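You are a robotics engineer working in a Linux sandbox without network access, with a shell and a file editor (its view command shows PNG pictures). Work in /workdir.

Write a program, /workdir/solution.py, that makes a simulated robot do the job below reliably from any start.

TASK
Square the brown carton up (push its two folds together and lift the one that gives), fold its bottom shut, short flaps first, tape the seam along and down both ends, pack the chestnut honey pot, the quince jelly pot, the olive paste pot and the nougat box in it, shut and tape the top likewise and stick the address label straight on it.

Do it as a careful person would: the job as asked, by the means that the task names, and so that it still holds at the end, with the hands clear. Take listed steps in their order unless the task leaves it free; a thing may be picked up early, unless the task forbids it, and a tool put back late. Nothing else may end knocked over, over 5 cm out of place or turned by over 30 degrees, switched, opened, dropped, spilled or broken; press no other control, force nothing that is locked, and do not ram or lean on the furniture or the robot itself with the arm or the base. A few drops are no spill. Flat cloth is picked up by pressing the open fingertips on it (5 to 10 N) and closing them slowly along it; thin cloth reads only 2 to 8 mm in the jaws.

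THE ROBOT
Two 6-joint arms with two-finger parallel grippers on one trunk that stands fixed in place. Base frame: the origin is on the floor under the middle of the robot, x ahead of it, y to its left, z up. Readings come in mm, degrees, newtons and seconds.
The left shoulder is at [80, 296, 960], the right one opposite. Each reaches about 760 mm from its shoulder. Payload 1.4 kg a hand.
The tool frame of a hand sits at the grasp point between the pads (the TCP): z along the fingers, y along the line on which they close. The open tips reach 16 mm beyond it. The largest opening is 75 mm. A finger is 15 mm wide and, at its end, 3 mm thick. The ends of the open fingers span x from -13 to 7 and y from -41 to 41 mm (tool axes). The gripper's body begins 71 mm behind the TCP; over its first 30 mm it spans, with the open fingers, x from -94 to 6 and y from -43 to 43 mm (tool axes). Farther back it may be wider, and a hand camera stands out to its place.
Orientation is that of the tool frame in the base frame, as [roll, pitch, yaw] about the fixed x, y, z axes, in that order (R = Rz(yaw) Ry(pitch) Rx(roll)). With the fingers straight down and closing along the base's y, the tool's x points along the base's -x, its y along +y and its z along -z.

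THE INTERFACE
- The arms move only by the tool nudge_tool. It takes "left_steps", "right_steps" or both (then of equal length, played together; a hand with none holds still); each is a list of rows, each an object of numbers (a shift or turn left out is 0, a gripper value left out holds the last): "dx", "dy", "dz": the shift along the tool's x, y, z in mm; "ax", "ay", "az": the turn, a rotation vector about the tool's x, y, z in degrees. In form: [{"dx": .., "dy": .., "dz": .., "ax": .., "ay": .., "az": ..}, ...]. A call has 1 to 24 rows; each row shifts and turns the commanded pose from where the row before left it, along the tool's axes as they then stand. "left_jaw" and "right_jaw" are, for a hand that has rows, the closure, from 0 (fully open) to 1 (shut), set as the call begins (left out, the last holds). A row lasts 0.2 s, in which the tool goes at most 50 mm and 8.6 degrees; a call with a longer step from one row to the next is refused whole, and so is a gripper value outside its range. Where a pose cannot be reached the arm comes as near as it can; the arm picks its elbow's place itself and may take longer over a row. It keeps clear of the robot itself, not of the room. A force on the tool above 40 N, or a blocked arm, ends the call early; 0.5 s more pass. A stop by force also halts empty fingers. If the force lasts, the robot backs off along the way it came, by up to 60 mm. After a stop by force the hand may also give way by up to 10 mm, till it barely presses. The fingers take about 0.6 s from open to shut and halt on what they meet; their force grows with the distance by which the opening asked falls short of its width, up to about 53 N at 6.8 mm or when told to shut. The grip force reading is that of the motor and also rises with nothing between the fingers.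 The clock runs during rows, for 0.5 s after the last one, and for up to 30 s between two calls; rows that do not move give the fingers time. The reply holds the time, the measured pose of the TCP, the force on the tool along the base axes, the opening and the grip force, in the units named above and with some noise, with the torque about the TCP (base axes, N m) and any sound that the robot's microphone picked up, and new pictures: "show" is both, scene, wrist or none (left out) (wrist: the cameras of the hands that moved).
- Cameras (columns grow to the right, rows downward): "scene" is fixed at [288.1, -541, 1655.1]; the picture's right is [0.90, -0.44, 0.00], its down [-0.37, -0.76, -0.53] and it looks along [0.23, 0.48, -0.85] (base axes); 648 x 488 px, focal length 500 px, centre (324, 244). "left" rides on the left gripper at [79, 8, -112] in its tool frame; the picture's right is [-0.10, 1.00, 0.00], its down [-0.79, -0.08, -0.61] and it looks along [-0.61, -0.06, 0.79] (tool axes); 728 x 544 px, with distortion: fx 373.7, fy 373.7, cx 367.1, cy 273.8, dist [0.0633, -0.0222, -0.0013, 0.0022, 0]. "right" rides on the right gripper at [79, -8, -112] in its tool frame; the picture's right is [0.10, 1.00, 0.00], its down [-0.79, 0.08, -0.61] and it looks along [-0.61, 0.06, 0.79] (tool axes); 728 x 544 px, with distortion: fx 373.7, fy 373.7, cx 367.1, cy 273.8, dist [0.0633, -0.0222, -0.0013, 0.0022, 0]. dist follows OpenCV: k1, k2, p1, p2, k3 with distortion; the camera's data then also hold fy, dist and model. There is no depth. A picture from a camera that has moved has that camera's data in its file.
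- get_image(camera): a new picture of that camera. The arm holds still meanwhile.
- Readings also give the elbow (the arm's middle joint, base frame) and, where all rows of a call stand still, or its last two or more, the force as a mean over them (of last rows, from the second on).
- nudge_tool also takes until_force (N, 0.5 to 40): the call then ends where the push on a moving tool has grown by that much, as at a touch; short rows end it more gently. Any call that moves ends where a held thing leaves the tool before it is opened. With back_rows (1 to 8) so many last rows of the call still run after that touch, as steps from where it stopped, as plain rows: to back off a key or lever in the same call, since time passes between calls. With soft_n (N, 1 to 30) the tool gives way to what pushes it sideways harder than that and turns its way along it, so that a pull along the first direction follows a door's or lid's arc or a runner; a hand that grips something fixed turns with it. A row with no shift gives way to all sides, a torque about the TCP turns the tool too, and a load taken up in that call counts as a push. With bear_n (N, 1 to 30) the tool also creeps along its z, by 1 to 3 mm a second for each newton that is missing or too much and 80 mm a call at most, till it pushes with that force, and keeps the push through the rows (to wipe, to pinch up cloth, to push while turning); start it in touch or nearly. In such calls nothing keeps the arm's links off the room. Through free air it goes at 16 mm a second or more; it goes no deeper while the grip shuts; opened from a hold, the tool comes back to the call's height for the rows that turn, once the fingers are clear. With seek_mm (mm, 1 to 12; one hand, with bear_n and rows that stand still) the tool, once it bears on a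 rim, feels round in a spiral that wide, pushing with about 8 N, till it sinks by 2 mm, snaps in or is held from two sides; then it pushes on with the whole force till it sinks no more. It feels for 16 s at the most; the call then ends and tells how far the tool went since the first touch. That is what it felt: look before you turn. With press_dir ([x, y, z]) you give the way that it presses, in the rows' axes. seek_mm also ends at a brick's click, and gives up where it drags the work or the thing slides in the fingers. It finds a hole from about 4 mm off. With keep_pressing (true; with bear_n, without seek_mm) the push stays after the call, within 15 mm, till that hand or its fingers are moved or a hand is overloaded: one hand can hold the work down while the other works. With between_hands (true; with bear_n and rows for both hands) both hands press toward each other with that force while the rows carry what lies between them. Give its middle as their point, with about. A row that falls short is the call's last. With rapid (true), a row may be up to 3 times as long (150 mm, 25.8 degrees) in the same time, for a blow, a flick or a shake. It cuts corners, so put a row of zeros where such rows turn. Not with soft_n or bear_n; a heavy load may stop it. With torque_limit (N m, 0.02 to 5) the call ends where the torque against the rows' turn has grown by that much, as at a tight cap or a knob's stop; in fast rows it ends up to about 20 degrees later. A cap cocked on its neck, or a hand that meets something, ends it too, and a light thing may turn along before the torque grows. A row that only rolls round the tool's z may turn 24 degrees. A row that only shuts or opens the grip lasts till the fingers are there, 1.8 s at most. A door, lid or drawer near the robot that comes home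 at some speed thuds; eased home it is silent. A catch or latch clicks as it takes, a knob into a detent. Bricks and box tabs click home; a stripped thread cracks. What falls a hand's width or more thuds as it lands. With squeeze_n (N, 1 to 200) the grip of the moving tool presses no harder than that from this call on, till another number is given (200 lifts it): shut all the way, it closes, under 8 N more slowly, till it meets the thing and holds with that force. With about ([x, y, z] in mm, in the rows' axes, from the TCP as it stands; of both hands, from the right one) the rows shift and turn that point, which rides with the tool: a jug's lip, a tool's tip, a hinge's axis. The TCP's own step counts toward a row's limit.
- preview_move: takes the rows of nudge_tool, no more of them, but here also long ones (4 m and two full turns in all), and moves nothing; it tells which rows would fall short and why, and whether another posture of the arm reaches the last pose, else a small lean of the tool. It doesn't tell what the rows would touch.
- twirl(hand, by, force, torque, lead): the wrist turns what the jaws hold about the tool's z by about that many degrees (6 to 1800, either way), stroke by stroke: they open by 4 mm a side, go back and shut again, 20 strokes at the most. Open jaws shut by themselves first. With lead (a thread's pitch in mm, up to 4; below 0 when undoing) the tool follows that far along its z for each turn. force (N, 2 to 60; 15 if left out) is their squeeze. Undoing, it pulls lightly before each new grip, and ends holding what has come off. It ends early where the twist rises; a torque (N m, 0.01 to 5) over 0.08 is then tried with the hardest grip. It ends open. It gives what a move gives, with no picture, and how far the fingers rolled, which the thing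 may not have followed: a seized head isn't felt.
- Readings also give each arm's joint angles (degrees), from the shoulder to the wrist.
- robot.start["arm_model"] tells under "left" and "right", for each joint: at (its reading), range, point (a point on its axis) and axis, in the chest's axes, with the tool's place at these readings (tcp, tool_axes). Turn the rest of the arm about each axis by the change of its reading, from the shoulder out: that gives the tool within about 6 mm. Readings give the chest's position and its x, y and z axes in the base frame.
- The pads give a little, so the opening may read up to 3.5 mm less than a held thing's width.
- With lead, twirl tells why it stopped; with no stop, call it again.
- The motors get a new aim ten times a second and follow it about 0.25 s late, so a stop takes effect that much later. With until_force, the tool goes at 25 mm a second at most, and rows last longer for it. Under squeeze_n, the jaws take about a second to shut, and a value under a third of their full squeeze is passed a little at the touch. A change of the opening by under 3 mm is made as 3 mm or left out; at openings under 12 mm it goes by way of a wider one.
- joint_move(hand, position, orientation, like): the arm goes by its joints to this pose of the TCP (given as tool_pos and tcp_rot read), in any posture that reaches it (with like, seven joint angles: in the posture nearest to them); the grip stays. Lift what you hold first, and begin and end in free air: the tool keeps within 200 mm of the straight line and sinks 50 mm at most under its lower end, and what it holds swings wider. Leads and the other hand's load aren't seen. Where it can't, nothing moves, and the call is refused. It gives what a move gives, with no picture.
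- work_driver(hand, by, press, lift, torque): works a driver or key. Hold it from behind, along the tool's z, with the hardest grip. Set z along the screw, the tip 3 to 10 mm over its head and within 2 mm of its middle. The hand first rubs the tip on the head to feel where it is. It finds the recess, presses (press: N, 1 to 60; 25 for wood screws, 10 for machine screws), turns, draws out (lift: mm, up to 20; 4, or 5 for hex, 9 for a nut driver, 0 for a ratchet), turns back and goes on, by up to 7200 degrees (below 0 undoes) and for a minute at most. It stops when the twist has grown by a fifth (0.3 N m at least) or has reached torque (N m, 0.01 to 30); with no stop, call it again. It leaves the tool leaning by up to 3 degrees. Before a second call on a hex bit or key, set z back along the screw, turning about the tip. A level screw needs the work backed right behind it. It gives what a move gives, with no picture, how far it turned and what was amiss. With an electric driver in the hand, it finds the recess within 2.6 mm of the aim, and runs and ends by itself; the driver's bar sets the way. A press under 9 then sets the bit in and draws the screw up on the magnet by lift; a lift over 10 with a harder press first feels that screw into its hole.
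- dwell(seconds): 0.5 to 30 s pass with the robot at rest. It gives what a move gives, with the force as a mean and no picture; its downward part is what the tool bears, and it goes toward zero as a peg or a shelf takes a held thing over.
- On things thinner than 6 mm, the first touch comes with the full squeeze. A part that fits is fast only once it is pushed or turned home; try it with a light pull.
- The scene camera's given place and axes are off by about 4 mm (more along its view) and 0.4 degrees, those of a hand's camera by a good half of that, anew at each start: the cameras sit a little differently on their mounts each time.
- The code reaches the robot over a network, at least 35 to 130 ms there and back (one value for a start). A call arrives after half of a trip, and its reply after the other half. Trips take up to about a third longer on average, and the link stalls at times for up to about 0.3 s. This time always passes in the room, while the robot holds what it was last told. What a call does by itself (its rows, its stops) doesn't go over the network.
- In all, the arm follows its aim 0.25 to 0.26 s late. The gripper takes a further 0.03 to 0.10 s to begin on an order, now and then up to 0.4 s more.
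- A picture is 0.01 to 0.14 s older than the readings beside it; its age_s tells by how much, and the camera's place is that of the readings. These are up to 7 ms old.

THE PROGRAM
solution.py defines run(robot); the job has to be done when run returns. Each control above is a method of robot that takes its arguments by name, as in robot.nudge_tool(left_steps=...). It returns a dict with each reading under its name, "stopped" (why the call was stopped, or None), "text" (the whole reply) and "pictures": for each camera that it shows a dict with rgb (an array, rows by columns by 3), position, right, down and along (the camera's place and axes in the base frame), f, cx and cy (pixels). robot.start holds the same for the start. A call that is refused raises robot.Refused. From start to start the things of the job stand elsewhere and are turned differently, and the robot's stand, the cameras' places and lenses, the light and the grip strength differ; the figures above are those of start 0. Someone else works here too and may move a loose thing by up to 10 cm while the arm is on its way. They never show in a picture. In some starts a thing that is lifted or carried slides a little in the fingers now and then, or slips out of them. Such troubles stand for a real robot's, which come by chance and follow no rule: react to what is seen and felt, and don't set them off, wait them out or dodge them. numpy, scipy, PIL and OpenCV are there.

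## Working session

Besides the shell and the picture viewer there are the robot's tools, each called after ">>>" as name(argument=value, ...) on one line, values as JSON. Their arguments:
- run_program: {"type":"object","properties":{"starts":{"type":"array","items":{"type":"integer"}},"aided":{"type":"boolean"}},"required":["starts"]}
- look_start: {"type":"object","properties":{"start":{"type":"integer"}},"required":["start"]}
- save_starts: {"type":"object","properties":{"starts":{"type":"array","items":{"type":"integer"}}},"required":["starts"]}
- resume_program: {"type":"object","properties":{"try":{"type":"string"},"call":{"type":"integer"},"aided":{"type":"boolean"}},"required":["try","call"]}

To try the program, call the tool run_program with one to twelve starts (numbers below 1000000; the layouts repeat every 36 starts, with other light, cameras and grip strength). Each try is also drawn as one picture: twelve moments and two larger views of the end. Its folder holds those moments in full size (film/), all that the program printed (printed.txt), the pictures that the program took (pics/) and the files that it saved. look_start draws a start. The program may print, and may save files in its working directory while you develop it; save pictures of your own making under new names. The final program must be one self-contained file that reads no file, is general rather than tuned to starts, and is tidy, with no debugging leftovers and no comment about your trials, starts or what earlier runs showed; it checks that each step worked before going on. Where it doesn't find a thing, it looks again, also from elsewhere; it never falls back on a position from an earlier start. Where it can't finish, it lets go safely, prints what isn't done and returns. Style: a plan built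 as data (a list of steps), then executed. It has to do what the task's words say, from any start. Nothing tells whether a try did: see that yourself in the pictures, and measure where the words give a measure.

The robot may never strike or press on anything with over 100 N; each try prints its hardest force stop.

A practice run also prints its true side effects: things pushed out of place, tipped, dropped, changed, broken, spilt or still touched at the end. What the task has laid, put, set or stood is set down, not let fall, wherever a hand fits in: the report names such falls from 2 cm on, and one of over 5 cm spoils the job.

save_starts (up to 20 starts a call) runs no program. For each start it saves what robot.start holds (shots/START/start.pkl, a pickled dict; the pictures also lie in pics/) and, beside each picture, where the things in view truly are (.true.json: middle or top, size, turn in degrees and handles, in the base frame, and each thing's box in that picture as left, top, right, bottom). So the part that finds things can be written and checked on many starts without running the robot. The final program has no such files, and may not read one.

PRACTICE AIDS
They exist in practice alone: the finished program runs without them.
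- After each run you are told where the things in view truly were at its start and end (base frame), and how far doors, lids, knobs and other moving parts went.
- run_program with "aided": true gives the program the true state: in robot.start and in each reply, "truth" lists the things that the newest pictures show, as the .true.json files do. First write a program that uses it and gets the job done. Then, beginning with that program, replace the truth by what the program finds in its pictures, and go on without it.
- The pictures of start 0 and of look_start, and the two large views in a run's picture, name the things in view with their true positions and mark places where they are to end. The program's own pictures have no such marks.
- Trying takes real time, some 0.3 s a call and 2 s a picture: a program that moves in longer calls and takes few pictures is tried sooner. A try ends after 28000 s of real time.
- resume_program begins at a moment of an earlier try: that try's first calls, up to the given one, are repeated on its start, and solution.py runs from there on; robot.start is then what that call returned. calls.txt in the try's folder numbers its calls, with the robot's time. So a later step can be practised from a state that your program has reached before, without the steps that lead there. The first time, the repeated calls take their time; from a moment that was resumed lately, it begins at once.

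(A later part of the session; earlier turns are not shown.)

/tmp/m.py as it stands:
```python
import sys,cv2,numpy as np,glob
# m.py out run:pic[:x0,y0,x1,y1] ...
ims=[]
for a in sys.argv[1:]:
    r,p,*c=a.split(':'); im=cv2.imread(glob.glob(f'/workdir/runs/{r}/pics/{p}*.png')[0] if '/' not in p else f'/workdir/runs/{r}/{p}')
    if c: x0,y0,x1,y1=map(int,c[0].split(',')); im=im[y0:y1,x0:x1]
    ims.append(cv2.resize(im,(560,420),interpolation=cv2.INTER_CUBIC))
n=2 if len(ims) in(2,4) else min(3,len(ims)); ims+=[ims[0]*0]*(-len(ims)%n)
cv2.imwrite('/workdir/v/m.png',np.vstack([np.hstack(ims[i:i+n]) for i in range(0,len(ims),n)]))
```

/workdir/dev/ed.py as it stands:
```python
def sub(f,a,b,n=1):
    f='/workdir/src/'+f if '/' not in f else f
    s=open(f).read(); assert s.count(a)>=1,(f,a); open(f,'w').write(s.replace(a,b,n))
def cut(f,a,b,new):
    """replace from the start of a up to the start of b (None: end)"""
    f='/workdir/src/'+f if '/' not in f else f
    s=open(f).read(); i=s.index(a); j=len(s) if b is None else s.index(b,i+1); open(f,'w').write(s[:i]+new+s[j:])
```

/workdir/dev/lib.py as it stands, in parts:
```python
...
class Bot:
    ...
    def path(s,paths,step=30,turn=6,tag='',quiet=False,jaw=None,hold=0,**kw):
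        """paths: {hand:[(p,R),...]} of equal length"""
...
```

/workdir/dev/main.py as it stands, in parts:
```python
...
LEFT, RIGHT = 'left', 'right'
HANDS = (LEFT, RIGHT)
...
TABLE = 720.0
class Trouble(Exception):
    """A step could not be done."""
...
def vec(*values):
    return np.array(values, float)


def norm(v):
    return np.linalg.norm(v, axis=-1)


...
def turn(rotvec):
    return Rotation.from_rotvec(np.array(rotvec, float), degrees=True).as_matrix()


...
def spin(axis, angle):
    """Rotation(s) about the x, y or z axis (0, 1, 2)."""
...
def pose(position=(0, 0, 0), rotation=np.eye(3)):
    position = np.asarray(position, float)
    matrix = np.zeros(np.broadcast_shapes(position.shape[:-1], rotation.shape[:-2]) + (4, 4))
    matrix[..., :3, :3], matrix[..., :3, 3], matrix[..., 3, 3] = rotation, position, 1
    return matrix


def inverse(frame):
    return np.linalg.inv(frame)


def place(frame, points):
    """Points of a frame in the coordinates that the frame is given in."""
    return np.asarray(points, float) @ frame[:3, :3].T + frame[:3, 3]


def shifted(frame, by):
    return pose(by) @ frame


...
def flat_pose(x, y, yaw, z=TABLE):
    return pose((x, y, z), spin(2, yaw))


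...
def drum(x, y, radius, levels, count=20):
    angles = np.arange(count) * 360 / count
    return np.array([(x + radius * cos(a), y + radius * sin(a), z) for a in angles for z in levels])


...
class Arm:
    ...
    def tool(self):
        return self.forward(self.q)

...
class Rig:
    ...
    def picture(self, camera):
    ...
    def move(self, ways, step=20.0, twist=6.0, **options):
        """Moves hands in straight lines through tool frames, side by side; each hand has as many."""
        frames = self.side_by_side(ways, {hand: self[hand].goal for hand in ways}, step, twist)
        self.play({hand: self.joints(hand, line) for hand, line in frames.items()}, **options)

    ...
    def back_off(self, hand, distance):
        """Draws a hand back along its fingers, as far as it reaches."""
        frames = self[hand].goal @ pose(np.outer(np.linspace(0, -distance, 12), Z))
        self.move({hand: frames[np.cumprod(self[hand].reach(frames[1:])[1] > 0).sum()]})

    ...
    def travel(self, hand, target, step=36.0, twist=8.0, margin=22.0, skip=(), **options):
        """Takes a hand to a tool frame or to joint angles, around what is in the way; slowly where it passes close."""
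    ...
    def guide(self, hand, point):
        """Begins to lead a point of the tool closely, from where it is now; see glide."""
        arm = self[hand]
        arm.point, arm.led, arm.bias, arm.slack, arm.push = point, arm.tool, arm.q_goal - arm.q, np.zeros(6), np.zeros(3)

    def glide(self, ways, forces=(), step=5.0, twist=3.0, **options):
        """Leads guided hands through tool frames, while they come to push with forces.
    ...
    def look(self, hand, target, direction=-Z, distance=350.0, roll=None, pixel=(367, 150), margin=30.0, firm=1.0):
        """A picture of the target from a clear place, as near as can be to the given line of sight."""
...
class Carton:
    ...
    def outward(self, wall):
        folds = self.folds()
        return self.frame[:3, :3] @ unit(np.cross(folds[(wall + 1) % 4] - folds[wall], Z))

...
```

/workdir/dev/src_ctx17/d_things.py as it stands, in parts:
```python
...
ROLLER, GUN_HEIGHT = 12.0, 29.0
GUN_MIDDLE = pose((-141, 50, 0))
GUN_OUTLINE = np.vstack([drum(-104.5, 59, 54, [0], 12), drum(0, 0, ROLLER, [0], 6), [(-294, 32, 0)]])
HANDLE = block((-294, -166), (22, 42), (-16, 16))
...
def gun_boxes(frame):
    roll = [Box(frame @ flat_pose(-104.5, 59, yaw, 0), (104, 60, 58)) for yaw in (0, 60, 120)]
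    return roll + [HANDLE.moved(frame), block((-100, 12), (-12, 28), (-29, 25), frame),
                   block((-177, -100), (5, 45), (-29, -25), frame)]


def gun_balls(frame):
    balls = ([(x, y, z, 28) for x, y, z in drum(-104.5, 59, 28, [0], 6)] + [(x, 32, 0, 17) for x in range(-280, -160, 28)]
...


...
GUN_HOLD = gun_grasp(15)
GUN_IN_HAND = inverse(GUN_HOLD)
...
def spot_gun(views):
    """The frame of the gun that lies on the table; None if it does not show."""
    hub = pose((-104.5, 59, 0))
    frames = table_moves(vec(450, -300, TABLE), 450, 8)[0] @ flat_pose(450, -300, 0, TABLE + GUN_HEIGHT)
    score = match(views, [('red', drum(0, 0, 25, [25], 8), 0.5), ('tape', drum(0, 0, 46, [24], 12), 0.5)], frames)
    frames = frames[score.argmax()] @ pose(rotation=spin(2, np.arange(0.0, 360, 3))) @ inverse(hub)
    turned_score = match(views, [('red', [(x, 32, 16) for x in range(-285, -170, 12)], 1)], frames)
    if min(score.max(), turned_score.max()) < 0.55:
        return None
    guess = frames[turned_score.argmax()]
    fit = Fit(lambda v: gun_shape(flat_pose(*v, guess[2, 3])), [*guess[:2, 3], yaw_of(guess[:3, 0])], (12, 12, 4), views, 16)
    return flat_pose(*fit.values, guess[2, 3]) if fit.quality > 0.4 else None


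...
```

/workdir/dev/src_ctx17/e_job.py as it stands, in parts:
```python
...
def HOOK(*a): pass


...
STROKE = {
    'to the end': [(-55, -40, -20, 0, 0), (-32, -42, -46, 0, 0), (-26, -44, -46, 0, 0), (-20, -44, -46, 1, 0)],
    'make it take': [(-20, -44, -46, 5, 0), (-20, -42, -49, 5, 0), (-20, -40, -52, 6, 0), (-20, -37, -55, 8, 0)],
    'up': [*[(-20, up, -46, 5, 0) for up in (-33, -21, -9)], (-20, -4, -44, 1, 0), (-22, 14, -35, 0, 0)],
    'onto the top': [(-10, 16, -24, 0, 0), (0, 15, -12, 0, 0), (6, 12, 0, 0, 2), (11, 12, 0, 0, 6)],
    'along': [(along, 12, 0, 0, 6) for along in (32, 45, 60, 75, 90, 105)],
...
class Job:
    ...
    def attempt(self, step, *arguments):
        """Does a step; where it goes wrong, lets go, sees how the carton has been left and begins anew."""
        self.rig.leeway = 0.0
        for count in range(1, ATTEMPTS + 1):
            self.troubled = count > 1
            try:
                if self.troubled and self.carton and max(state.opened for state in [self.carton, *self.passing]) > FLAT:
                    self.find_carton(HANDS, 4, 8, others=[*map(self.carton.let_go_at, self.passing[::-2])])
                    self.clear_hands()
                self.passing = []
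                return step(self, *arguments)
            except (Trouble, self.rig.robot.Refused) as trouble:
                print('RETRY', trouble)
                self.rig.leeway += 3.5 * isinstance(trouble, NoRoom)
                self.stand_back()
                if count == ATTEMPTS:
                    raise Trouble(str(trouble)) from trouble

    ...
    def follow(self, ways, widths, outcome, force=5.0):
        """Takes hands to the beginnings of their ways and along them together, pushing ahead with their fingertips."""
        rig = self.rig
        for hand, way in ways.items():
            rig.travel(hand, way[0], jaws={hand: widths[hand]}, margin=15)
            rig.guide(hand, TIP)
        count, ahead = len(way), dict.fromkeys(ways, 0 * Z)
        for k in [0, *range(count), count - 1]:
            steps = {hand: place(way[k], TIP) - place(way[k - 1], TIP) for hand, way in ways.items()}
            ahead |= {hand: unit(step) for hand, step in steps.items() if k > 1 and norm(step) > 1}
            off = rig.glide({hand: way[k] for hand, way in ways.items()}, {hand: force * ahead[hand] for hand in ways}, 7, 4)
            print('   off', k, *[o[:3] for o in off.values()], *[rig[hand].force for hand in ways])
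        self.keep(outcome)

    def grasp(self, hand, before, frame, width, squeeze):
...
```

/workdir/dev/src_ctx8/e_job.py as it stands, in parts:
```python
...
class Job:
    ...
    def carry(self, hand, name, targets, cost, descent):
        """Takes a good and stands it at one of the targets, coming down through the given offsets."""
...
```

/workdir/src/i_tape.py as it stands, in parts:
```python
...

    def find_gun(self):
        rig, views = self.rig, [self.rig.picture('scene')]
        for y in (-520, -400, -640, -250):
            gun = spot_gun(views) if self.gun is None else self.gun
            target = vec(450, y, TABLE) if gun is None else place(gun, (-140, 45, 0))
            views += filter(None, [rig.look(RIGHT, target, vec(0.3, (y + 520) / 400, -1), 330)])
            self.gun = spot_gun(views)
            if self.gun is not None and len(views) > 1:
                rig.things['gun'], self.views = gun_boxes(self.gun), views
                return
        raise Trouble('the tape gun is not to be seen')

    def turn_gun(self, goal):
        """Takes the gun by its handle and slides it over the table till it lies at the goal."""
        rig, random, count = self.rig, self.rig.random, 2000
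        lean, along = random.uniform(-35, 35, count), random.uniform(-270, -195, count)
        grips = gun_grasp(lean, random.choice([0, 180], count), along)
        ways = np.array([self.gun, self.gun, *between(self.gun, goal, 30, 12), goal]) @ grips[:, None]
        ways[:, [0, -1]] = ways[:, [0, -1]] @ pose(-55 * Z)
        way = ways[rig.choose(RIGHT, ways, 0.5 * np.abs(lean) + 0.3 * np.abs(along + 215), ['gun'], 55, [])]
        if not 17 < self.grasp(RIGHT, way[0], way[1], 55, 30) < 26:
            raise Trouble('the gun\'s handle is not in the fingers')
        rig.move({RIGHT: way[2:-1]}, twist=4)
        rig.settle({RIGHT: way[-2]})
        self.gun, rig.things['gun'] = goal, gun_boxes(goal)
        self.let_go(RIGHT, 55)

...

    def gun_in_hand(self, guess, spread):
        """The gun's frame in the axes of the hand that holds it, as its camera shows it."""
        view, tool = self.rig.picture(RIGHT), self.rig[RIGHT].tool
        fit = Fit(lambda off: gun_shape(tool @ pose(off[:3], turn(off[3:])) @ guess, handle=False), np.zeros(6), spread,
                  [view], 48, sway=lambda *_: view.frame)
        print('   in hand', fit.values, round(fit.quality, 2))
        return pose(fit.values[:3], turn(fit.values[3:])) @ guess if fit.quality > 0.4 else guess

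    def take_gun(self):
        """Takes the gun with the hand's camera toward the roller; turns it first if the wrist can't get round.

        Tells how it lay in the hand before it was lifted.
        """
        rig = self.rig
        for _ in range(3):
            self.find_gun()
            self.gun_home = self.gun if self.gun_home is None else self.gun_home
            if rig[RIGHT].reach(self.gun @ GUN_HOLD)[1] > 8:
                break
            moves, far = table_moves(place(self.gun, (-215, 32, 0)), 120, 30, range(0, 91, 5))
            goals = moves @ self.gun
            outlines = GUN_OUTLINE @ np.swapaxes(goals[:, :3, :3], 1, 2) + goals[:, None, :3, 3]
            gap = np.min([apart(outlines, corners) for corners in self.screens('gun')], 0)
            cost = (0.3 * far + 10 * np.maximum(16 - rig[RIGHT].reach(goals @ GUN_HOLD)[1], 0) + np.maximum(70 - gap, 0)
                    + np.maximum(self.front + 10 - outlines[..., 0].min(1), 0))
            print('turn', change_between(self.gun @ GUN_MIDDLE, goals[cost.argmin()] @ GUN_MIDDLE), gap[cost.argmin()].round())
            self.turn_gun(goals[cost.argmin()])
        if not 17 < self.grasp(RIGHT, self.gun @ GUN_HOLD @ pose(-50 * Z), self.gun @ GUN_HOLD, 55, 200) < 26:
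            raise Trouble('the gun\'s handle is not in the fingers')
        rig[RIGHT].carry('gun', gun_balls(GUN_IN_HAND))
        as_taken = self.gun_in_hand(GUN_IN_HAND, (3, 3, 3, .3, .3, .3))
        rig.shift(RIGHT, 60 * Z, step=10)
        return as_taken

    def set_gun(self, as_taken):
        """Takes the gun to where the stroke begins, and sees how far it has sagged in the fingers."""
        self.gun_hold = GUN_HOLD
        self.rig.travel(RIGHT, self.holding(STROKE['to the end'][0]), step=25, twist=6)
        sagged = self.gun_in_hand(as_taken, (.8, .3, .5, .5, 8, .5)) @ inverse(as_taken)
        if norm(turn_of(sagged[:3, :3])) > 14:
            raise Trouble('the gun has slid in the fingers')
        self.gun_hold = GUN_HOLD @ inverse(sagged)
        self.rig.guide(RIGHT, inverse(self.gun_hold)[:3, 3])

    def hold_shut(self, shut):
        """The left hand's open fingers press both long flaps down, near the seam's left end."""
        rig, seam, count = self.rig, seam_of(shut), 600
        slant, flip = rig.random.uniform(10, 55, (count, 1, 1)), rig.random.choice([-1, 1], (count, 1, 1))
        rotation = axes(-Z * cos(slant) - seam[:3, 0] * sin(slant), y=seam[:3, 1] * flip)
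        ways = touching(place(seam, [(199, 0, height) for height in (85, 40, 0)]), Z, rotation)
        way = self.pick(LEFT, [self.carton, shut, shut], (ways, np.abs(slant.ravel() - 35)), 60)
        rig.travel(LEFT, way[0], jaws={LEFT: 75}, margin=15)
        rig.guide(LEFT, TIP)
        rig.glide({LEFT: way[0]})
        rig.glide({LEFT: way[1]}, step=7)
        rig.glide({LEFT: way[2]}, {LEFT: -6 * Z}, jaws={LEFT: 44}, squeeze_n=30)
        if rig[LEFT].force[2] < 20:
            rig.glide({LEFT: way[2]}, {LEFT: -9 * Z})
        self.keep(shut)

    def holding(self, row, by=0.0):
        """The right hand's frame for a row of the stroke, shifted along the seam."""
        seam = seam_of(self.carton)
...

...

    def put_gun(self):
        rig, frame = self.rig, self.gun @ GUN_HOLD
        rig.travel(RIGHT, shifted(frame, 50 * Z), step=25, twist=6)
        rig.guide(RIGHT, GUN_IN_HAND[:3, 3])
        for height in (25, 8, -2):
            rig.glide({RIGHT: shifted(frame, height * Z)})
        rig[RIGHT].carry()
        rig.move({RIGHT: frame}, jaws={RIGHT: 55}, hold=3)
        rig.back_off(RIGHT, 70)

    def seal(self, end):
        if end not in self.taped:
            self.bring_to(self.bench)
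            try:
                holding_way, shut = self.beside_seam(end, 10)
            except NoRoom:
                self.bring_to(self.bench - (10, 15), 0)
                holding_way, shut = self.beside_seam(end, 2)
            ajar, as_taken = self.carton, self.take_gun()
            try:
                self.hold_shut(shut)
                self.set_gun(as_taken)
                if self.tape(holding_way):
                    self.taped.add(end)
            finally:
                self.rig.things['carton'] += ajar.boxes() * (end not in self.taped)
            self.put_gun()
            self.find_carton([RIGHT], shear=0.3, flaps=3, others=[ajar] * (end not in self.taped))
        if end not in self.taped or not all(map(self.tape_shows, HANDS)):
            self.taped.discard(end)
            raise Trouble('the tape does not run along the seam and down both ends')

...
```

```bash
cd /workdir; python - <<'F'
import sys; sys.path.insert(0,'dev')
from ed import *
cut('i_tape.py','    def find_gun','    def turn_gun','''    def find_gun(self):
        rig, views, gun = self.rig, [self.rig.picture('scene')], self.gun
        for y in (-520, -400, -640, -250):
            gun = spot_gun(views) if gun is None else gun
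            target = vec(450, y, TABLE) if gun is None else place(gun, (-140, 45, 0))
            views += filter(None, [rig.look(RIGHT, target, vec(0.3, (y + 520) / 400, -1), 330)])
            gun = spot_gun(views)
            if gun is not None and len(views) > 1:
                self.gun, rig.things['gun'] = gun, gun_boxes(gun)
                return
        raise Trouble('the tape gun is not to be seen')

''')
sub('i_tape.py','''        return pose(fit.values[:3], turn(fit.values[3:])) @ guess if fit.quality > 0.4 else guess''',
'''        return pose(fit.values[:3], turn(fit.values[3:])) @ guess if fit.quality > 0.25 else guess''')
cut('i_tape.py','    def set_gun','    def hold_shut','''    def set_gun(self, as_taken):
        """Takes the gun to where the stroke begins, and sees how far it has slid or sagged in the fingers."""
        rig, self.gun_hold = self.rig, GUN_HOLD
        rig.travel(RIGHT, self.holding(STROKE['to the end'][0]), step=25, twist=6)
        view = rig.picture(RIGHT)
        slid = self.gun_in_hand(view, as_taken, (8, .3, 10, .5, 8, .5))
        if norm(place(slid, HUB) - place(as_taken, HUB)) > 14:
            rig[RIGHT].carry('gun', gun_balls(slid))
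            raise Trouble('the gun has slid in the fingers')
        sagged = self.gun_in_hand(view, as_taken, (.8, .3, .5, .5, 8, .5)) @ inverse(as_taken)
        self.gun_hold = GUN_HOLD @ inverse(sagged)
        rig.guide(RIGHT, inverse(self.gun_hold)[:3, 3])

''')
sub('i_tape.py','def gun_in_hand(self, guess, spread):','def gun_in_hand(self, view, guess, spread):')
sub('i_tape.py','view, tool = self.rig.picture(RIGHT), self.rig[RIGHT].tool','tool = self.rig[RIGHT].tool')
sub('i_tape.py','self.gun_in_hand(GUN_IN_HAND,','self.gun_in_hand(rig.picture(RIGHT), GUN_IN_HAND,')
cut('i_tape.py','    def put_gun','    def seal','''    def put_gun(self):
        """Lowers the gun till the table bears it, which is sooner if it has slid in the fingers."""
        rig, frame = self.rig, self.gun @ GUN_HOLD
        rig.travel(RIGHT, shifted(frame, 60 * Z), step=25, twist=6)
        rig.guide(RIGHT, GUN_IN_HAND[:3, 3])
        for height in (36, 25, 15, 6, -2):
            rig.glide({RIGHT: shifted(frame, height * Z)})
            print('   down', height, rig[RIGHT].tool[2, 3] - frame[2, 3], rig[RIGHT].force)
            if rig[RIGHT].force[2] > 14:
                break
        rig[RIGHT].carry()
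        rig.move({RIGHT: rig[RIGHT].tool}, jaws={RIGHT: 55}, hold=3)
        rig.back_off(RIGHT, 70)

''')
sub('d_things.py','GUN_MIDDLE = pose((-141, 50, 0))','GUN_MIDDLE, HUB = pose((-141, 50, 0)), vec(-104.5, 59, 0)')
s=open('src/d_things.py').read()
s=s.replace('drum(-104.5, 59,','drum(*HUB[:2],').replace('flat_pose(-104.5, 59, yaw, 0)','pose(HUB, spin(2, yaw))').replace("    hub = pose((-104.5, 59, 0))\n","").replace('@ inverse(hub)','@ pose(-HUB)')
open('src/d_things.py','w').write(s)
sub('g_flaps.py','''            off = rig.glide({hand: way[k] for hand, way in ways.items()},
                            {hand: -force * path[k].outward(wall) for hand, wall in walls.items()})
            HOOK(self, k, off)
''','''            outward = {hand: path[k].outward(wall) for hand, wall in walls.items()}
            off = rig.glide({hand: ways[hand][k] for hand in HANDS}, {hand: -force * outward[hand] for hand in HANDS})
            HOOK(self, k, off)
            print('   clasp', k, round(sum(off[hand][:3] @ outward[hand] for hand in HANDS)))
            if sum(off[hand][:3] @ outward[hand] for hand in HANDS) > 40:
                rig.glide({hand: shifted(ways[hand][k], 15 * outward[hand]) for hand in HANDS})
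                raise Trouble('the carton has slipped from between the fingertips')
''')
sub('e_job.py','''            except (Trouble, self.rig.robot.Refused) as trouble:
                print('RETRY', trouble)
''','''            except Exception as trouble:
                print('RETRY', trouble if isinstance(trouble, Trouble) else 'BUG' + __import__('traceback').format_exc())
''')
F
grep -n "104.5\|hub" src/*.py; grep -n "self.views" src/*.py | cut -c1-140; python dev/build.py; grep -n "gun_in_hand" dev/sim.py; grep "== 20 call" runs/106_start227/log.txt;  dev/auto.sh "('106_start227',9,11),('106_start227',20,26)"
```

```text
src/d_things.py:7:GUN_MIDDLE, HUB = pose((-141, 50, 0)), vec(-104.5, 59, 0)
src/b_vision.py:156:        self.shape, self.views, self.gap = shape, views, gap
src/b_vision.py:171:        return nudged(self.sway(self.views[index], values[self.own:self.shared]), values[self.shared + 6 * index:][:6])
src/b_vision.py:177:        for index, view in enumerate(self.views):
src/e_job.py:137:        self.views, self.fit = views[2:], fit
src/e_job.py:142:            found = spot(self.views)
src/e_job.py:146:                self.views += filter(None, [self.rig.look(LEFT if y >= 0 else RIGHT, vec(self.front + x, y, TABLE),
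src/e_job.py:152:        rig, views = self.rig, self.views
src/e_job.py:157:        self.views = views[:1]
src/e_job.py:159:            self.views += filter(None, [rig.look(hand, middle + by, sight, 380) for by, sight in looks[hand]])
src/e_job.py:162:        self.side = table_edge(views + self.views, Y, np.arange(250, 650, 4.0), self.front + np.arange(20, 600, 15.0))
src/e_job.py:226:            self.views = views
src/h_goods.py:13:            self.views = [view for sight in (-Z, vec(.8, -.2, -1)) if (view := rig.look(LEFT, middle, sight, 380))]
src/h_goods.py:14:            self.views.append(rig.picture('scene'))
src/j_label.py:27:        self.views = [view for sight in (vec(.5, 0, -1), vec(1, -.3, -.6))
35:    main.Rig.feel=lambda *a:7.0; main.unevenness=lambda *a:0.0; main.Job.gun_in_hand=lambda s,g,sp:pose(rotation=spin(1,RNG[0].uniform(-8,8)*(sp[4]>1)))@g; main.swing_flaps=lambda c,*a:c; main.likeliest_place=lambda v,c,*a:c
== 20 call 729 t1318.2
```

```bash
cd /workdir; sed -i 's/main.Job.gun_in_hand=lambda s,g,sp/main.Job.gun_in_hand=lambda s,v,g,sp/' dev/sim.py
```

```text
(no output)
```

>>> resume_program(try="106_start227", call=408, aided=true)

```text
start 227: the program ran to its end; ended at 863 s after 63 calls; force stops 0; side effects: none; picture: runs/108_start227/film.png
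truly, at the start (base frame, mm): brown carton middle [326.0, -43.0, 722.0], turned -71.0 degrees; chestnut honey pot middle [355.0, 233.0, 753.0], turned -57.0 degrees; brown carton inside top [283.0, -57.0, 803.0], turned -71.0 degrees; quince jelly pot middle [348.0, 328.0, 753.0], turned -77.0 degrees; olive paste pot middle [438.0, 159.0, 753.0], turned -2.0 degrees; nougat box middle [271.0, 182.0, 755.0], turned 91.0 degrees; address label middle [562.0, 127.0, 795.0], turned -75.0 degrees; brown carton left bottom flap middle [233.0, -43.0, 728.0], turned to 0.0 degrees (shut 90.0, open 0.0); brown carton front bottom flap middle [239.0, -73.0, 722.0], turned to 0.0 degrees (shut 90.0, open 0.0); brown carton left wall middle [316.0, -14.0, 728.0], turned to 2.0 degrees (shut 90.0, open 0.0); brown carton back bottom flap middle [291.0, -224.0, 731.0], turned to 0.0 degrees (shut 90.0, open 0.0); brown carton left top flap middle [398.0, 14.0, 728.0], turned to 0.0 degrees (shut 90.0, open 0.0); brown carton back wall middle [378.0, -194.0, 731.0], turned to 178.0 degrees (shut 90.0, open 0.0); brown carton front top flap middle [412.0, -13.0, 722.0], turned to 0.0 degrees (shut 90.0, open 0.0); brown carton right bottom flap middle [305.0, -251.0, 725.0], turned to -0.0 degrees (shut 90.0, open 0.0); brown carton right wall middle [388.0, -223.0, 725.0], turned to 2.0 degrees (shut 90.0, open 0.0)
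truly, at the end (base frame, mm): brown carton middle [319.0, -99.0, 772.0], turned 123.0 degrees; chestnut honey pot middle [355.0, 233.0, 753.0], turned -57.0 degrees; quince jelly pot middle [348.0, 328.0, 753.0], turned -77.0 degrees; olive paste pot middle [438.0, 159.0, 753.0], turned -2.0 degrees; nougat box middle [271.0, 182.0, 755.0], turned 91.0 degrees; address label middle [562.0, 127.0, 795.0], turned -75.0 degrees; brown carton right wall middle [327.0, 40.0, 772.0], turned to 90.0 degrees (shut 90.0, open 0.0); brown carton right top flap middle [327.0, 39.0, 860.0], turned to 0.8 degrees (shut 90.0, open 0.0); brown carton right bottom flap middle [349.0, 5.0, 726.0], turned to 89.8 degrees (shut 90.0, open 0.0); brown carton front top flap middle [320.0, -98.0, 864.0], turned to 1.1 degrees (shut 90.0, open 0.0); brown carton back wall middle [456.0, -10.0, 772.0], turned to 90.0 degrees (shut 90.0, open 0.0); brown carton back top flap middle [456.0, -10.0, 864.0], turned to 0.3 degrees (shut 90.0, open 0.0); brown carton back bottom flap middle [422.0, -32.0, 722.0], turned to 90.1 degrees (shut 90.0, open 0.0); brown carton left top flap middle [444.0, -141.0, 859.0], turned to 11.6 degrees (shut 90.0, open 0.0); brown carton left bottom flap middle [426.0, -114.0, 726.0], turned to 89.8 degrees (shut 90.0, open 0.0); brown carton left wall middle [449.0, -148.0, 772.0], turned to 90.0 degrees (shut 90.0, open 0.0)
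truly, parts that move: brown carton left bottom flap turns from 90 (shut) to 0 (open) degrees: 0 at the start, 0 to 89.9 on the way, 89.8 at the end; brown carton front bottom flap turns from 90 (shut) to 0 (open) degrees: 0 at the start, 0 to 90.2 on the way, 90.2 at the end; brown carton left wall turns from 90 (shut) to 0 (open) degrees: 2 at the start, 2 to 90 on the way, 90 at the end; brown carton back bottom flap turns from 90 (shut) to 0 (open) degrees: 0 at the start, 0 to 90.2 on the way, 90.1 at the end; brown carton left top flap turns from 90 (shut) to 0 (open) degrees: 0 at the start, 0 to 11.6 on the way, 11.6 at the end; brown carton back wall turns from 90 (shut) to 0 (open) degrees: 178 at the start, 90 to 178 on the way, 90 at the end; brown carton front top flap turns from 90 (shut) to 0 (open) degrees: 0 at the start, 0 to 1.1 on the way, 1.1 at the end; brown carton right bottom flap turns from 90 (shut) to 0 (open) degrees: -0 at the start, -0 to 89.9 on the way, 89.8 at the end
('106_start227', 9, 11) 742.1 742.2
done 117s cpu9
```

>>> resume_program(try="106_start227", call=729, aided=true)

```text
start 227: the program ran to its end; ended at 1758 s after 237 calls; force stops 1, the hardest at 45 N; side effects: none; picture: runs/109_start227/film.png
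truly, at the start (base frame, mm): brown carton middle [326.0, -43.0, 722.0], turned -71.0 degrees; chestnut honey pot middle [355.0, 233.0, 753.0], turned -57.0 degrees; brown carton inside top [283.0, -57.0, 803.0], turned -71.0 degrees; quince jelly pot middle [348.0, 328.0, 753.0], turned -77.0 degrees; olive paste pot middle [438.0, 159.0, 753.0], turned -2.0 degrees; nougat box middle [271.0, 182.0, 755.0], turned 91.0 degrees; address label middle [562.0, 127.0, 795.0], turned -75.0 degrees; brown carton left bottom flap middle [233.0, -43.0, 728.0], turned to 0.0 degrees (shut 90.0, open 0.0); brown carton front bottom flap middle [239.0, -73.0, 722.0], turned to 0.0 degrees (shut 90.0, open 0.0); brown carton left wall middle [316.0, -14.0, 728.0], turned to 2.0 degrees (shut 90.0, open 0.0); brown carton back bottom flap middle [291.0, -224.0, 731.0], turned to 0.0 degrees (shut 90.0, open 0.0); brown carton left top flap middle [398.0, 14.0, 728.0], turned to 0.0 degrees (shut 90.0, open 0.0); brown carton back wall middle [378.0, -194.0, 731.0], turned to 178.0 degrees (shut 90.0, open 0.0); brown carton front top flap middle [412.0, -13.0, 722.0], turned to 0.0 degrees (shut 90.0, open 0.0); brown carton right bottom flap middle [305.0, -251.0, 725.0], turned to -0.0 degrees (shut 90.0, open 0.0); brown carton right wall middle [388.0, -223.0, 725.0], turned to 2.0 degrees (shut 90.0, open 0.0)
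truly, at the end (base frame, mm): brown carton middle [361.0, -175.0, 772.0], turned 122.0 degrees; chestnut honey pot middle [359.0, 229.0, 753.0], turned -59.0 degrees; address label middle [401.0, -146.0, 825.0], turned -149.0 degrees; red tape gun middle [413.0, -407.0, 749.0], turned 27.0 degrees; brown carton front top flap middle [395.0, -154.0, 823.0], turned to 90.3 degrees (shut 90.0, open 0.0); brown carton left top flap middle [468.0, -193.0, 819.0], turned to 90.0 degrees (shut 90.0, open 0.0); brown carton left wall middle [489.0, -227.0, 772.0], turned to 90.0 degrees (shut 90.0, open 0.0); brown carton back top flap middle [465.0, -111.0, 823.0], turned to 90.1 degrees (shut 90.0, open 0.0); brown carton right top flap middle [393.0, -72.0, 819.0], turned to 90.0 degrees (shut 90.0, open 0.0); brown carton front bottom flap middle [395.0, -154.0, 722.0], turned to 90.0 degrees (shut 90.0, open 0.0)
truly, parts that move: brown carton left bottom flap turns from 90 (shut) to 0 (open) degrees: 0 at the start, 0 to 90 on the way, 89.7 at the end; brown carton front bottom flap turns from 90 (shut) to 0 (open) degrees: 0 at the start, 0 to 90.3 on the way, 90 at the end; brown carton left wall turns from 90 (shut) to 0 (open) degrees: 2 at the start, 2 to 90 on the way, 90 at the end; brown carton back bottom flap turns from 90 (shut) to 0 (open) degrees: 0 at the start, 0 to 90.2 on the way, 90 at the end; brown carton left top flap turns from 90 (shut) to 0 (open) degrees: 0 at the start, 0 to 90 on the way, 90 at the end; brown carton back wall turns from 90 (shut) to 0 (open) degrees: 178 at the start, 90 to 178 on the way, 90 at the end; brown carton front top flap turns from 90 (shut) to 0 (open) degrees: 0 at the start, 0 to 90.3 on the way, 90.3 at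 the end; brown carton right bottom flap turns from 90 (shut) to 0 (open) degrees: -0 at the start, -0 to 90 on the way, 89.7 at the end
('106_start227', 20, 26) 1318.2 1318.9
done 752s cpu12
```

```bash
cd /workdir; grep -v "^right\|^left" runs/108_start227/log.txt | cut -c1-100 | tr -s ' ' | tr '\n' ';' | cut -c1-1200; echo; echo; grep -v " row \|^right\|^left" runs/109_start227/log.txt | cut -c1-150 | head -70; grep -n STOP runs/109_start227/log.txt
```

```text
>> 10 turn it upright 0s; clasp 0 2; clasp 1 0; clasp 1 2; clasp 1 8; clasp 2 8; clasp 3 15; clasp 4 70;RETRY the carton has slipped from between the fingertips; found (0.9, 90) (0.53, 0) (0.53, 0) (0.51, 0) (0.9, 90) (0.9, 90) (0.9, 90); #426 v3 fit [ 413.5 -127.7 -151. ] o90 B[90 90 90 90] T[0 9 0 1] q0.90/144; clasp 0 2; clasp 1 0; clasp 1 2; clasp 1 7; clasp 2 7; clasp 3 7; clasp 4 56;RETRY the carton has slipped from between the fingertips; found (0.11, 90) (0.95, 0) (0.95, 0) (0.95, 0) (0.11, 90) (0.11, 90) (0.11, 90); #446 v3 fit [ 371.8 -136.8 -149.8] o90 B[90 90 90 90] T[-1 12 -1 -1] q0.95/135; clasp 0 3; clasp 1 0; clasp 1 1; clasp 1 8; clasp 2 9; clasp 3 7; clasp 4 6; clasp 5 6; clasp 6 7; clasp 7 6; clasp 8 6; clasp 9 6; clasp 10 7; clasp 11 8; clasp -2 -1; clasp -1 -4; found (0.97, -90) (0.19, 0); #470 v2 fit [ 383. -56. -147.] o90 B[90 90 90 90] T[ 0 11 -1 1] q0.97/135; [end] #471 bB90 lB90 rB90 C[319,-99,772] y123 t90 lw90 bT0 fT1 lT12 rT1;== 10 call 471 t862.2;


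>> 21 tape its top 0s
   grasp [-0.2  1.8 -0.3  0.5 -0.1  0.2] 21.8
   in hand [-1.1  0.1 -0.6  0.   0.  -0. ] 0.65
   in hand [-1.3 -0.1  8.1  0.2  5.5 -0.4] 0.59
   in hand [-0.8 -0.1  0.1 -0.1 -0.7 -0.5] 0.53
   feel [-2.4 -1.9 -1.8] -7.059385501355416
RETRY the gun is held up
  #780 heard: snap
   down 36 32.354606048249025 [-2.8  0.5 -1.9]
   down 25 24.455557718578234 [ 0.   0.2 -2.5]
   down 15 13.82630168722892 [-0.6  1.7 -1.6]
   down 6 5.896848323905488 [-1.5  1.2 -1.9]
   down -2 -0.46539354658204957 [-0.9 -1.3  0.9]
   found (0.83, -90) (0.83, -90) (0.87, -90)
   #797 v3 fit [ 424.  -133.1 -148.5] o90 B[90 90 90 90] T[68 88 76 87] q0.87/174
   grasp [-0.4 -0.2 -0.9 -0.2  0.1 -0.2] 21.8
   in hand [-2.9  1.1  0.  -0.   0.   0. ] 0.66
   in hand [-2.  -0.2  5.2  0.2  3.  -0.5] 0.62
   in hand [-1.1 -0.1  0.2  0.1 -0.8 -0.6] 0.6
   feel [4.8 6.3 6.5 6.6] -6.713827347263596
   feel [ 6.9 12.5 12.4 12.9 12.9 13.3] -5.405423099979007
  #869 heard: snap
rips 17 0 1
  #878 heard: thud
   found (0.84, -90) (0.84, -90) (0.9, -90)
   #890 v3 fit [ 424.4 -133.7 -148.6] o90 B[90 90 90 90] T[75 88 84 87] q0.90/175
tape seen left 0.92
tape seen right 0.92
   [end] #899 C[360,-174,772] y121 t90 !chestnut hon[359,229,753] y-59 t0 lw90 !red tape gun[453,-457,749] y55 t0 bT90 fT90 lT90 rT90
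== 21 call 899 t1647.3
>> 22 stick the label on 588s
label [14.4 14.8 19.3] 15.0 -13.0
label [15.5 15.  19.4] 15.0 -13.0
   grasp [-0.4  0.1  0.8 -0.4 -0.5 -0. ] 0.4
   [end] #941 !address labe[401,-146,825] y-149 t0 C[361,-175,772] y122 t90 lw90 bT90 fT90 lT90 rT90
== 22 call 941 t1726.7
>> 23 see that the label is on 720s
label seen 0.99 [-0.9  2.6  0.2  0.2]
   [end] #946 C[361,-175,772] y122 t90 lw90 bT90 fT90 lT90 rT90
== 23 call 946 t1732.5
>> 24 lay the gun back 726s
   grasp [-0.8 -0.3  0.5 -0.4  0.4 -0.2] 21.8
   [end] #963 C[361,-175,772] y122 t90 lw90 !red tape gun[413,-407,749] y27 t0 bT90 fT90 lT90 rT90
== 24 call 963 t1753.5
>> 25 take the hands clear 749s
   [end] #966 C[361,-175,772] y122 t90 lw90 bT90 fT90 lT90 rT90
== 25 call 966 t1757.4
88:  STOP#878 stopped in row 10 (right hand): the held thing left the tool; the commanded pose is now the measured one
```

```bash
cd /workdir; grep -h "inside\|chestnut hon\[" runs/106_start227/log.txt | cut -c1-200; grep -h "inside" runs/106_*/log.txt; sed -n 5,24p runs/109_start227/log.txt | cut -c1-120; sed -n 84,92p runs/109_start227/log.txt | cut -c1-150
```

```text
   [end] #526 bB90 lB90 rB90 C[316,-101,772] y122 t90 !chestnut hon[446,-114,760] y-159 t0 lw90 bT-0 fT1 lT-22 rT-22
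inside [6.6 3.8 8.9 8.5]
   [end] #619 fB90 lB90 C[352,-160,772] y122 t90 !chestnut hon[482,-174,760] y-159 t0 !quince jelly[423,-141,759] y-42 t7 lw90 !nougat box[368,-64,762] y128 t0 !olive paste [428,-86,759] y-63 t7 bT-0 
   [end] #636 fB90 lB90 C[354,-162,773] y123 t90 !chestnut hon[485,-175,760] y-158 t0 lw90 bT-0 fT1 lT-3 rT27
   [shortL] #667 bB90 fB90 lB90 C[356,-166,772] y123 t90 !chestnut hon[486,-179,760] y-159 t0 !quince jelly[426,-146,759] y-42 t7 lw90 !olive paste [432,-92,759] y-62 t7 bT-0 fT1 lT27 rT86
inside [5.2 7.5 7.6 8.3]
inside [9.2 9.  9.2 6.5]
inside [9.2 5.6 9.2 6.4]
inside [9.2 6.9 9.2 6.4]
inside [9.1 8.  9.  7. ]
inside [6.6 3.8 8.9 8.5]
   in hand [-1.3 -0.1  8.1  0.2  5.5 -0.4] 0.59
   in hand [-0.8 -0.1  0.1 -0.1 -0.7 -0.5] 0.53
  row -55 -40 -20 | -61 -5 -41 | F 4 3 -3 | L 5 1 18 | 0
  row -32 -42 -46 | -43 -6 -48 | F 4 2 -2 | L 5 1 18 | 0
  row -26 -44 -46 | -29 -2 -48 | F -5 -3 -7 | L 5 0 18 | 0
   feel [-2.4 -1.9 -1.8] -7.059385501355416
  row -20 -44 -46 | -20 3 -42 | F -1 2 -2 | L 6 0 19 | 1
  row -20 -33 -46 | -20 3 -33 | F -6 -2 -8 | L 5 -1 19 | 2
  row -20 -21 -46 | -20 1 -23 | F -9 -2 -7 | L 5 1 19 | 2
  row -20 -9 -46 | -20 1 -10 | F -6 -1 -7 | L 6 1 18 | 3
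  row -20 -4 -44 | -16 1 4 | F -4 -2 -4 | L 5 1 18 | 3
  row -22 14 -35 | -17 1 16 | F -5 -3 -6 | L 5 1 17 | 4
  row -10 16 -24 | -6 2 18 | F -3 -2 -5 | L 5 1 17 | 4
  row 0 15 -12 | 5 1 15 | F -3 -2 -4 | L 4 0 18 | 4
  row 6 12 0 | 10 0 12 | F -3 -3 -1 | L 4 1 18 | 4
  row 11 12 0 | 10 -1 11 | F -2 -2 5 | L 4 1 18 | 5
  row 32 12 0 | 23 -2 11 | F -2 -1 4 | L 5 1 18 | 5
  row 45 12 0 | 41 -1 11 | F -3 -3 2 | L 6 2 18 | 6
  row 60 12 0 | 59 -1 10 | F -3 -3 4 | L 4 1 18 | 7
  row 75 12 0 | 75 0 11 | F -2 -2 1 | L 5 1 18 | 8
  row 246 -42 36 | 230 0 -43 | F 8 -1 -4 | L 4 1 25 | 17s
  row 258 -40 33 | 233 7 -40 | F 0 0 -7 | L 3 0 24 | 17s
  row 275 -36 35 | 260 2 -36 | F -4 2 -4 | L 3 -1 23 | 17s
rips 17 0 1
  STOP#878 stopped in row 10 (right hand): the held thing left the tool; the commanded pose is now the measured one
  #878 heard: thud
RETRY stopped in row 10 (right hand): the held thing left the tool; the commanded pose is now the measured one
   found (0.84, -90) (0.84, -90) (0.9, -90)
   #890 v3 fit [ 424.4 -133.7 -148.6] o90 B[90 90 90 90] T[75 88 84 87] q0.90/175
```

```bash
cd /workdir; sed -n 56,161p src/d_things.py; grep "== 15 call\|== 16 call" runs/106_start227/log.txt; ls runs/106_start227/pics | grep png | awk -F_ '$1>615 && $1<650' | tr '\n' ' '
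```

```text
# ---------------------------------------------------------------- the goods

HONEY, QUINCE, OLIVE, NOUGAT = GOODS = ('chestnut honey pot', 'quince jelly pot', 'olive paste pot', 'nougat box')
TINTS = {HONEY: ('yellow', 'tape'), QUINCE: ('white', 'red'), OLIVE: ('table', 'olive'), NOUGAT: ('blue', 'blue')}
SLOTS = {HONEY: (-79, 16), QUINCE: (-32, -16), OLIVE: (15, 16), NOUGAT: (76, -21)}


def good_at(name, x, y, yaw=0.0, floor=TABLE):
    kind, size = (Box, (60, 40, 70)) if name == NOUGAT else (Drum, (52, 52, 66))
    return kind(flat_pose(x, y, yaw, floor + size[2] / 2), size)


def good_shape(name, frame):
    if name == NOUGAT:
        return {'blue': [Box(frame, (60, 40, 70)).corners()]}
    lid = place(frame, drum(0, 0, 24, (22, 33)))
    return {'other': [place(frame, drum(0, 0, 26, (-29, 17))), lid], TINTS[name][0]: [lid]}


def top_shows(name, views, frame):
    """How well the top of a good shows at about this frame: 1 at best."""
    return match(views, [(TINTS[name][0], drum(0, 0, 14, [33], 8), 1)], table_moves(frame[:3, 3], 25, 5)[0] @ frame).max()


def lid_rim(view, frame, reach=36):
    """Where near a frame a pot has to stand for an edge to show all round its lid; and the share that shows."""
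    middles = (table_moves(frame[:3, 3], reach, 1.2)[0] @ frame)[:, None, :3, 3]
    rings = np.array([middles + drum(0, 0, radius, [33], 36) for radius in (22.3, 25.7)])
    inner, outer = np.stack([view.at(view.colours[..., k], view.project(rings)) for k in range(3)], -1)
    share = (np.tanh(norm((inner - outer) * (12, 6, 6))) * view.sees(rings[1])).mean(1)
    return share.max(), *middles[share.argmax(), 0, :2]


def spot_good(name, views, about, reach, screens):
    """A good that stands within reach of a place; None if it does not show there."""
    (top, side), ring = TINTS[name], drum(0, 0, 22, (-22, 6), 12)
    frames = table_moves(about, reach, 6)[0] @ good_at(name, *about[:2]).frame
    frames = frames[np.all([apart(frames[:, None, :3, 3], corners) > 0 for corners in screens if corners[:, 2].min() < TABLE + 30]
                           + [frames[:, 0, 3] > 0], 0)]
    wall = np.c_[ring, unit(ring * (1, 1, 0))]
    score = match(views, [(top, drum(0, 0, 17, [33], 8), 0.35), (side, wall, 0.65)], frames)
    if score.max(initial=0) < 0.45:
        return None
    frame = frames[score.argmax()]
    if name == NOUGAT:
        frames = table_moves(frame[:3, 3], 15, 3, range(0, 180, 6))[0] @ frame
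        inside = [(x, y, z) for x in (-25, 0, 25) for y in (-15, 15) for z in (-30, 35)]
        frame = frames[match(views, [('blue', inside, 1)], frames).argmax()]
    fit = Fit(lambda v: good_shape(name, good_at(name, *v).frame), [*frame[:2, 3], yaw_of(frame[:3, 0])], (8, 8, 10),
              views, 16, {'other': screens}, gap=5)
    found = good_at(name, *fit.values)
    if top != 'table':
        return found
    share, *middle = max((lid_rim(view, found.frame) for view in views if view.camera in HANDS), default=[0])
    if share > 0.85:
        return good_at(name, *middle)
    return found if match(views, [(side, wall, 1)], found.frame[None])[0] > 0.43 else None


# ---------------------------------------------------------------- the table and the leaflet on it

def table_edge(views, outward, distances, along):
    """How far out in a direction the table shows."""
    points = np.outer(distances, outward)[:, None] + np.outer(along, np.abs(np.cross(outward, Z))) + TABLE * Z
    bare = sum(view.sample('table', points) for view in views) > 0.5 * sum(view.sees(points) * 1 for view in views)
    return distances[bare.mean(1) > 0.25].max(initial=distances[0])


def spot_leaflet(views, edge):
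    """Blocks for the leaflet that stands like a tent behind the carton; None if it does not show."""
    middle = vec(edge + 450, -250, TABLE)
    frames = table_moves(middle, 250, 10, range(-24, 25, 3))[0] @ pose(middle)
    marks = [('white', [(4, y, 10) for y in range(-195, 196, 65)], 0.5),
             ('table', [(-12, y, 0) for y in range(-195, 196, 130)] + [(10, -228, 0), (10, 228, 0)], 0.5)]
    score = match(views, marks, frames)
    frame = frames[score.argmax()]
    if score.max() > 0.65:
        return [block((-4, 120), (-218, 218), (0, 305), frame @ pose(rotation=spin(1, 18)))]
    return None


# ---------------------------------------------------------------- the label

# Own axes: from the middle of the edge that stands out of the feeder, x along the label, z up.
LABEL_HEIGHT = 75.0
LABEL = block((0, 115), (-38, 38), (-0.2, 0))
FEEDER = [block((33, 142), (-59, 59), (-LABEL_HEIGHT, -1)), block((24, 33), (-50, 50), (-6, -1))]


def label_shape(values):
    return {'white': [LABEL.moved(flat_pose(*values)).corners()]}


def spot_label(views):
    """The frame of the label on its feeder; None if it does not show."""
    middle = vec(560, 100, TABLE + LABEL_HEIGHT)
    frames = table_moves(middle, 330, 8, range(-56, 57, 8))[0] @ pose(middle - 70 * X)
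    around = [(x, y, 0) for x in (50, 75, 100, 128) for y in (-49, 49)] + [(128, y, 0) for y in (-20, 20)]
    score = match(views, [('white', [(x, y, 0) for x in (8, 40, 75, 105) for y in (-30, 30)], 0.5), ('dark', around, 0.5)],
                  frames)
    if score.max() < 0.6:
        return None
    guess = frames[score.argmax()]
    fit = Fit(label_shape, [*guess[:2, 3], yaw_of(guess[:3, 0]), middle[2]], (12, 12, 6, 2), views, 16, gap=7)
    return flat_pose(*fit.values) if fit.quality > 0.5 else None
== 15 call 589 t1071.1
== 16 call 593 t1080.8
628_scene.png 630_left.png 632_scene.png 
```

```bash
cd /workdir; python /tmp/m.py 106_start227:630:150,0,600,340 106_start227:765
```

```text
(no output)
```

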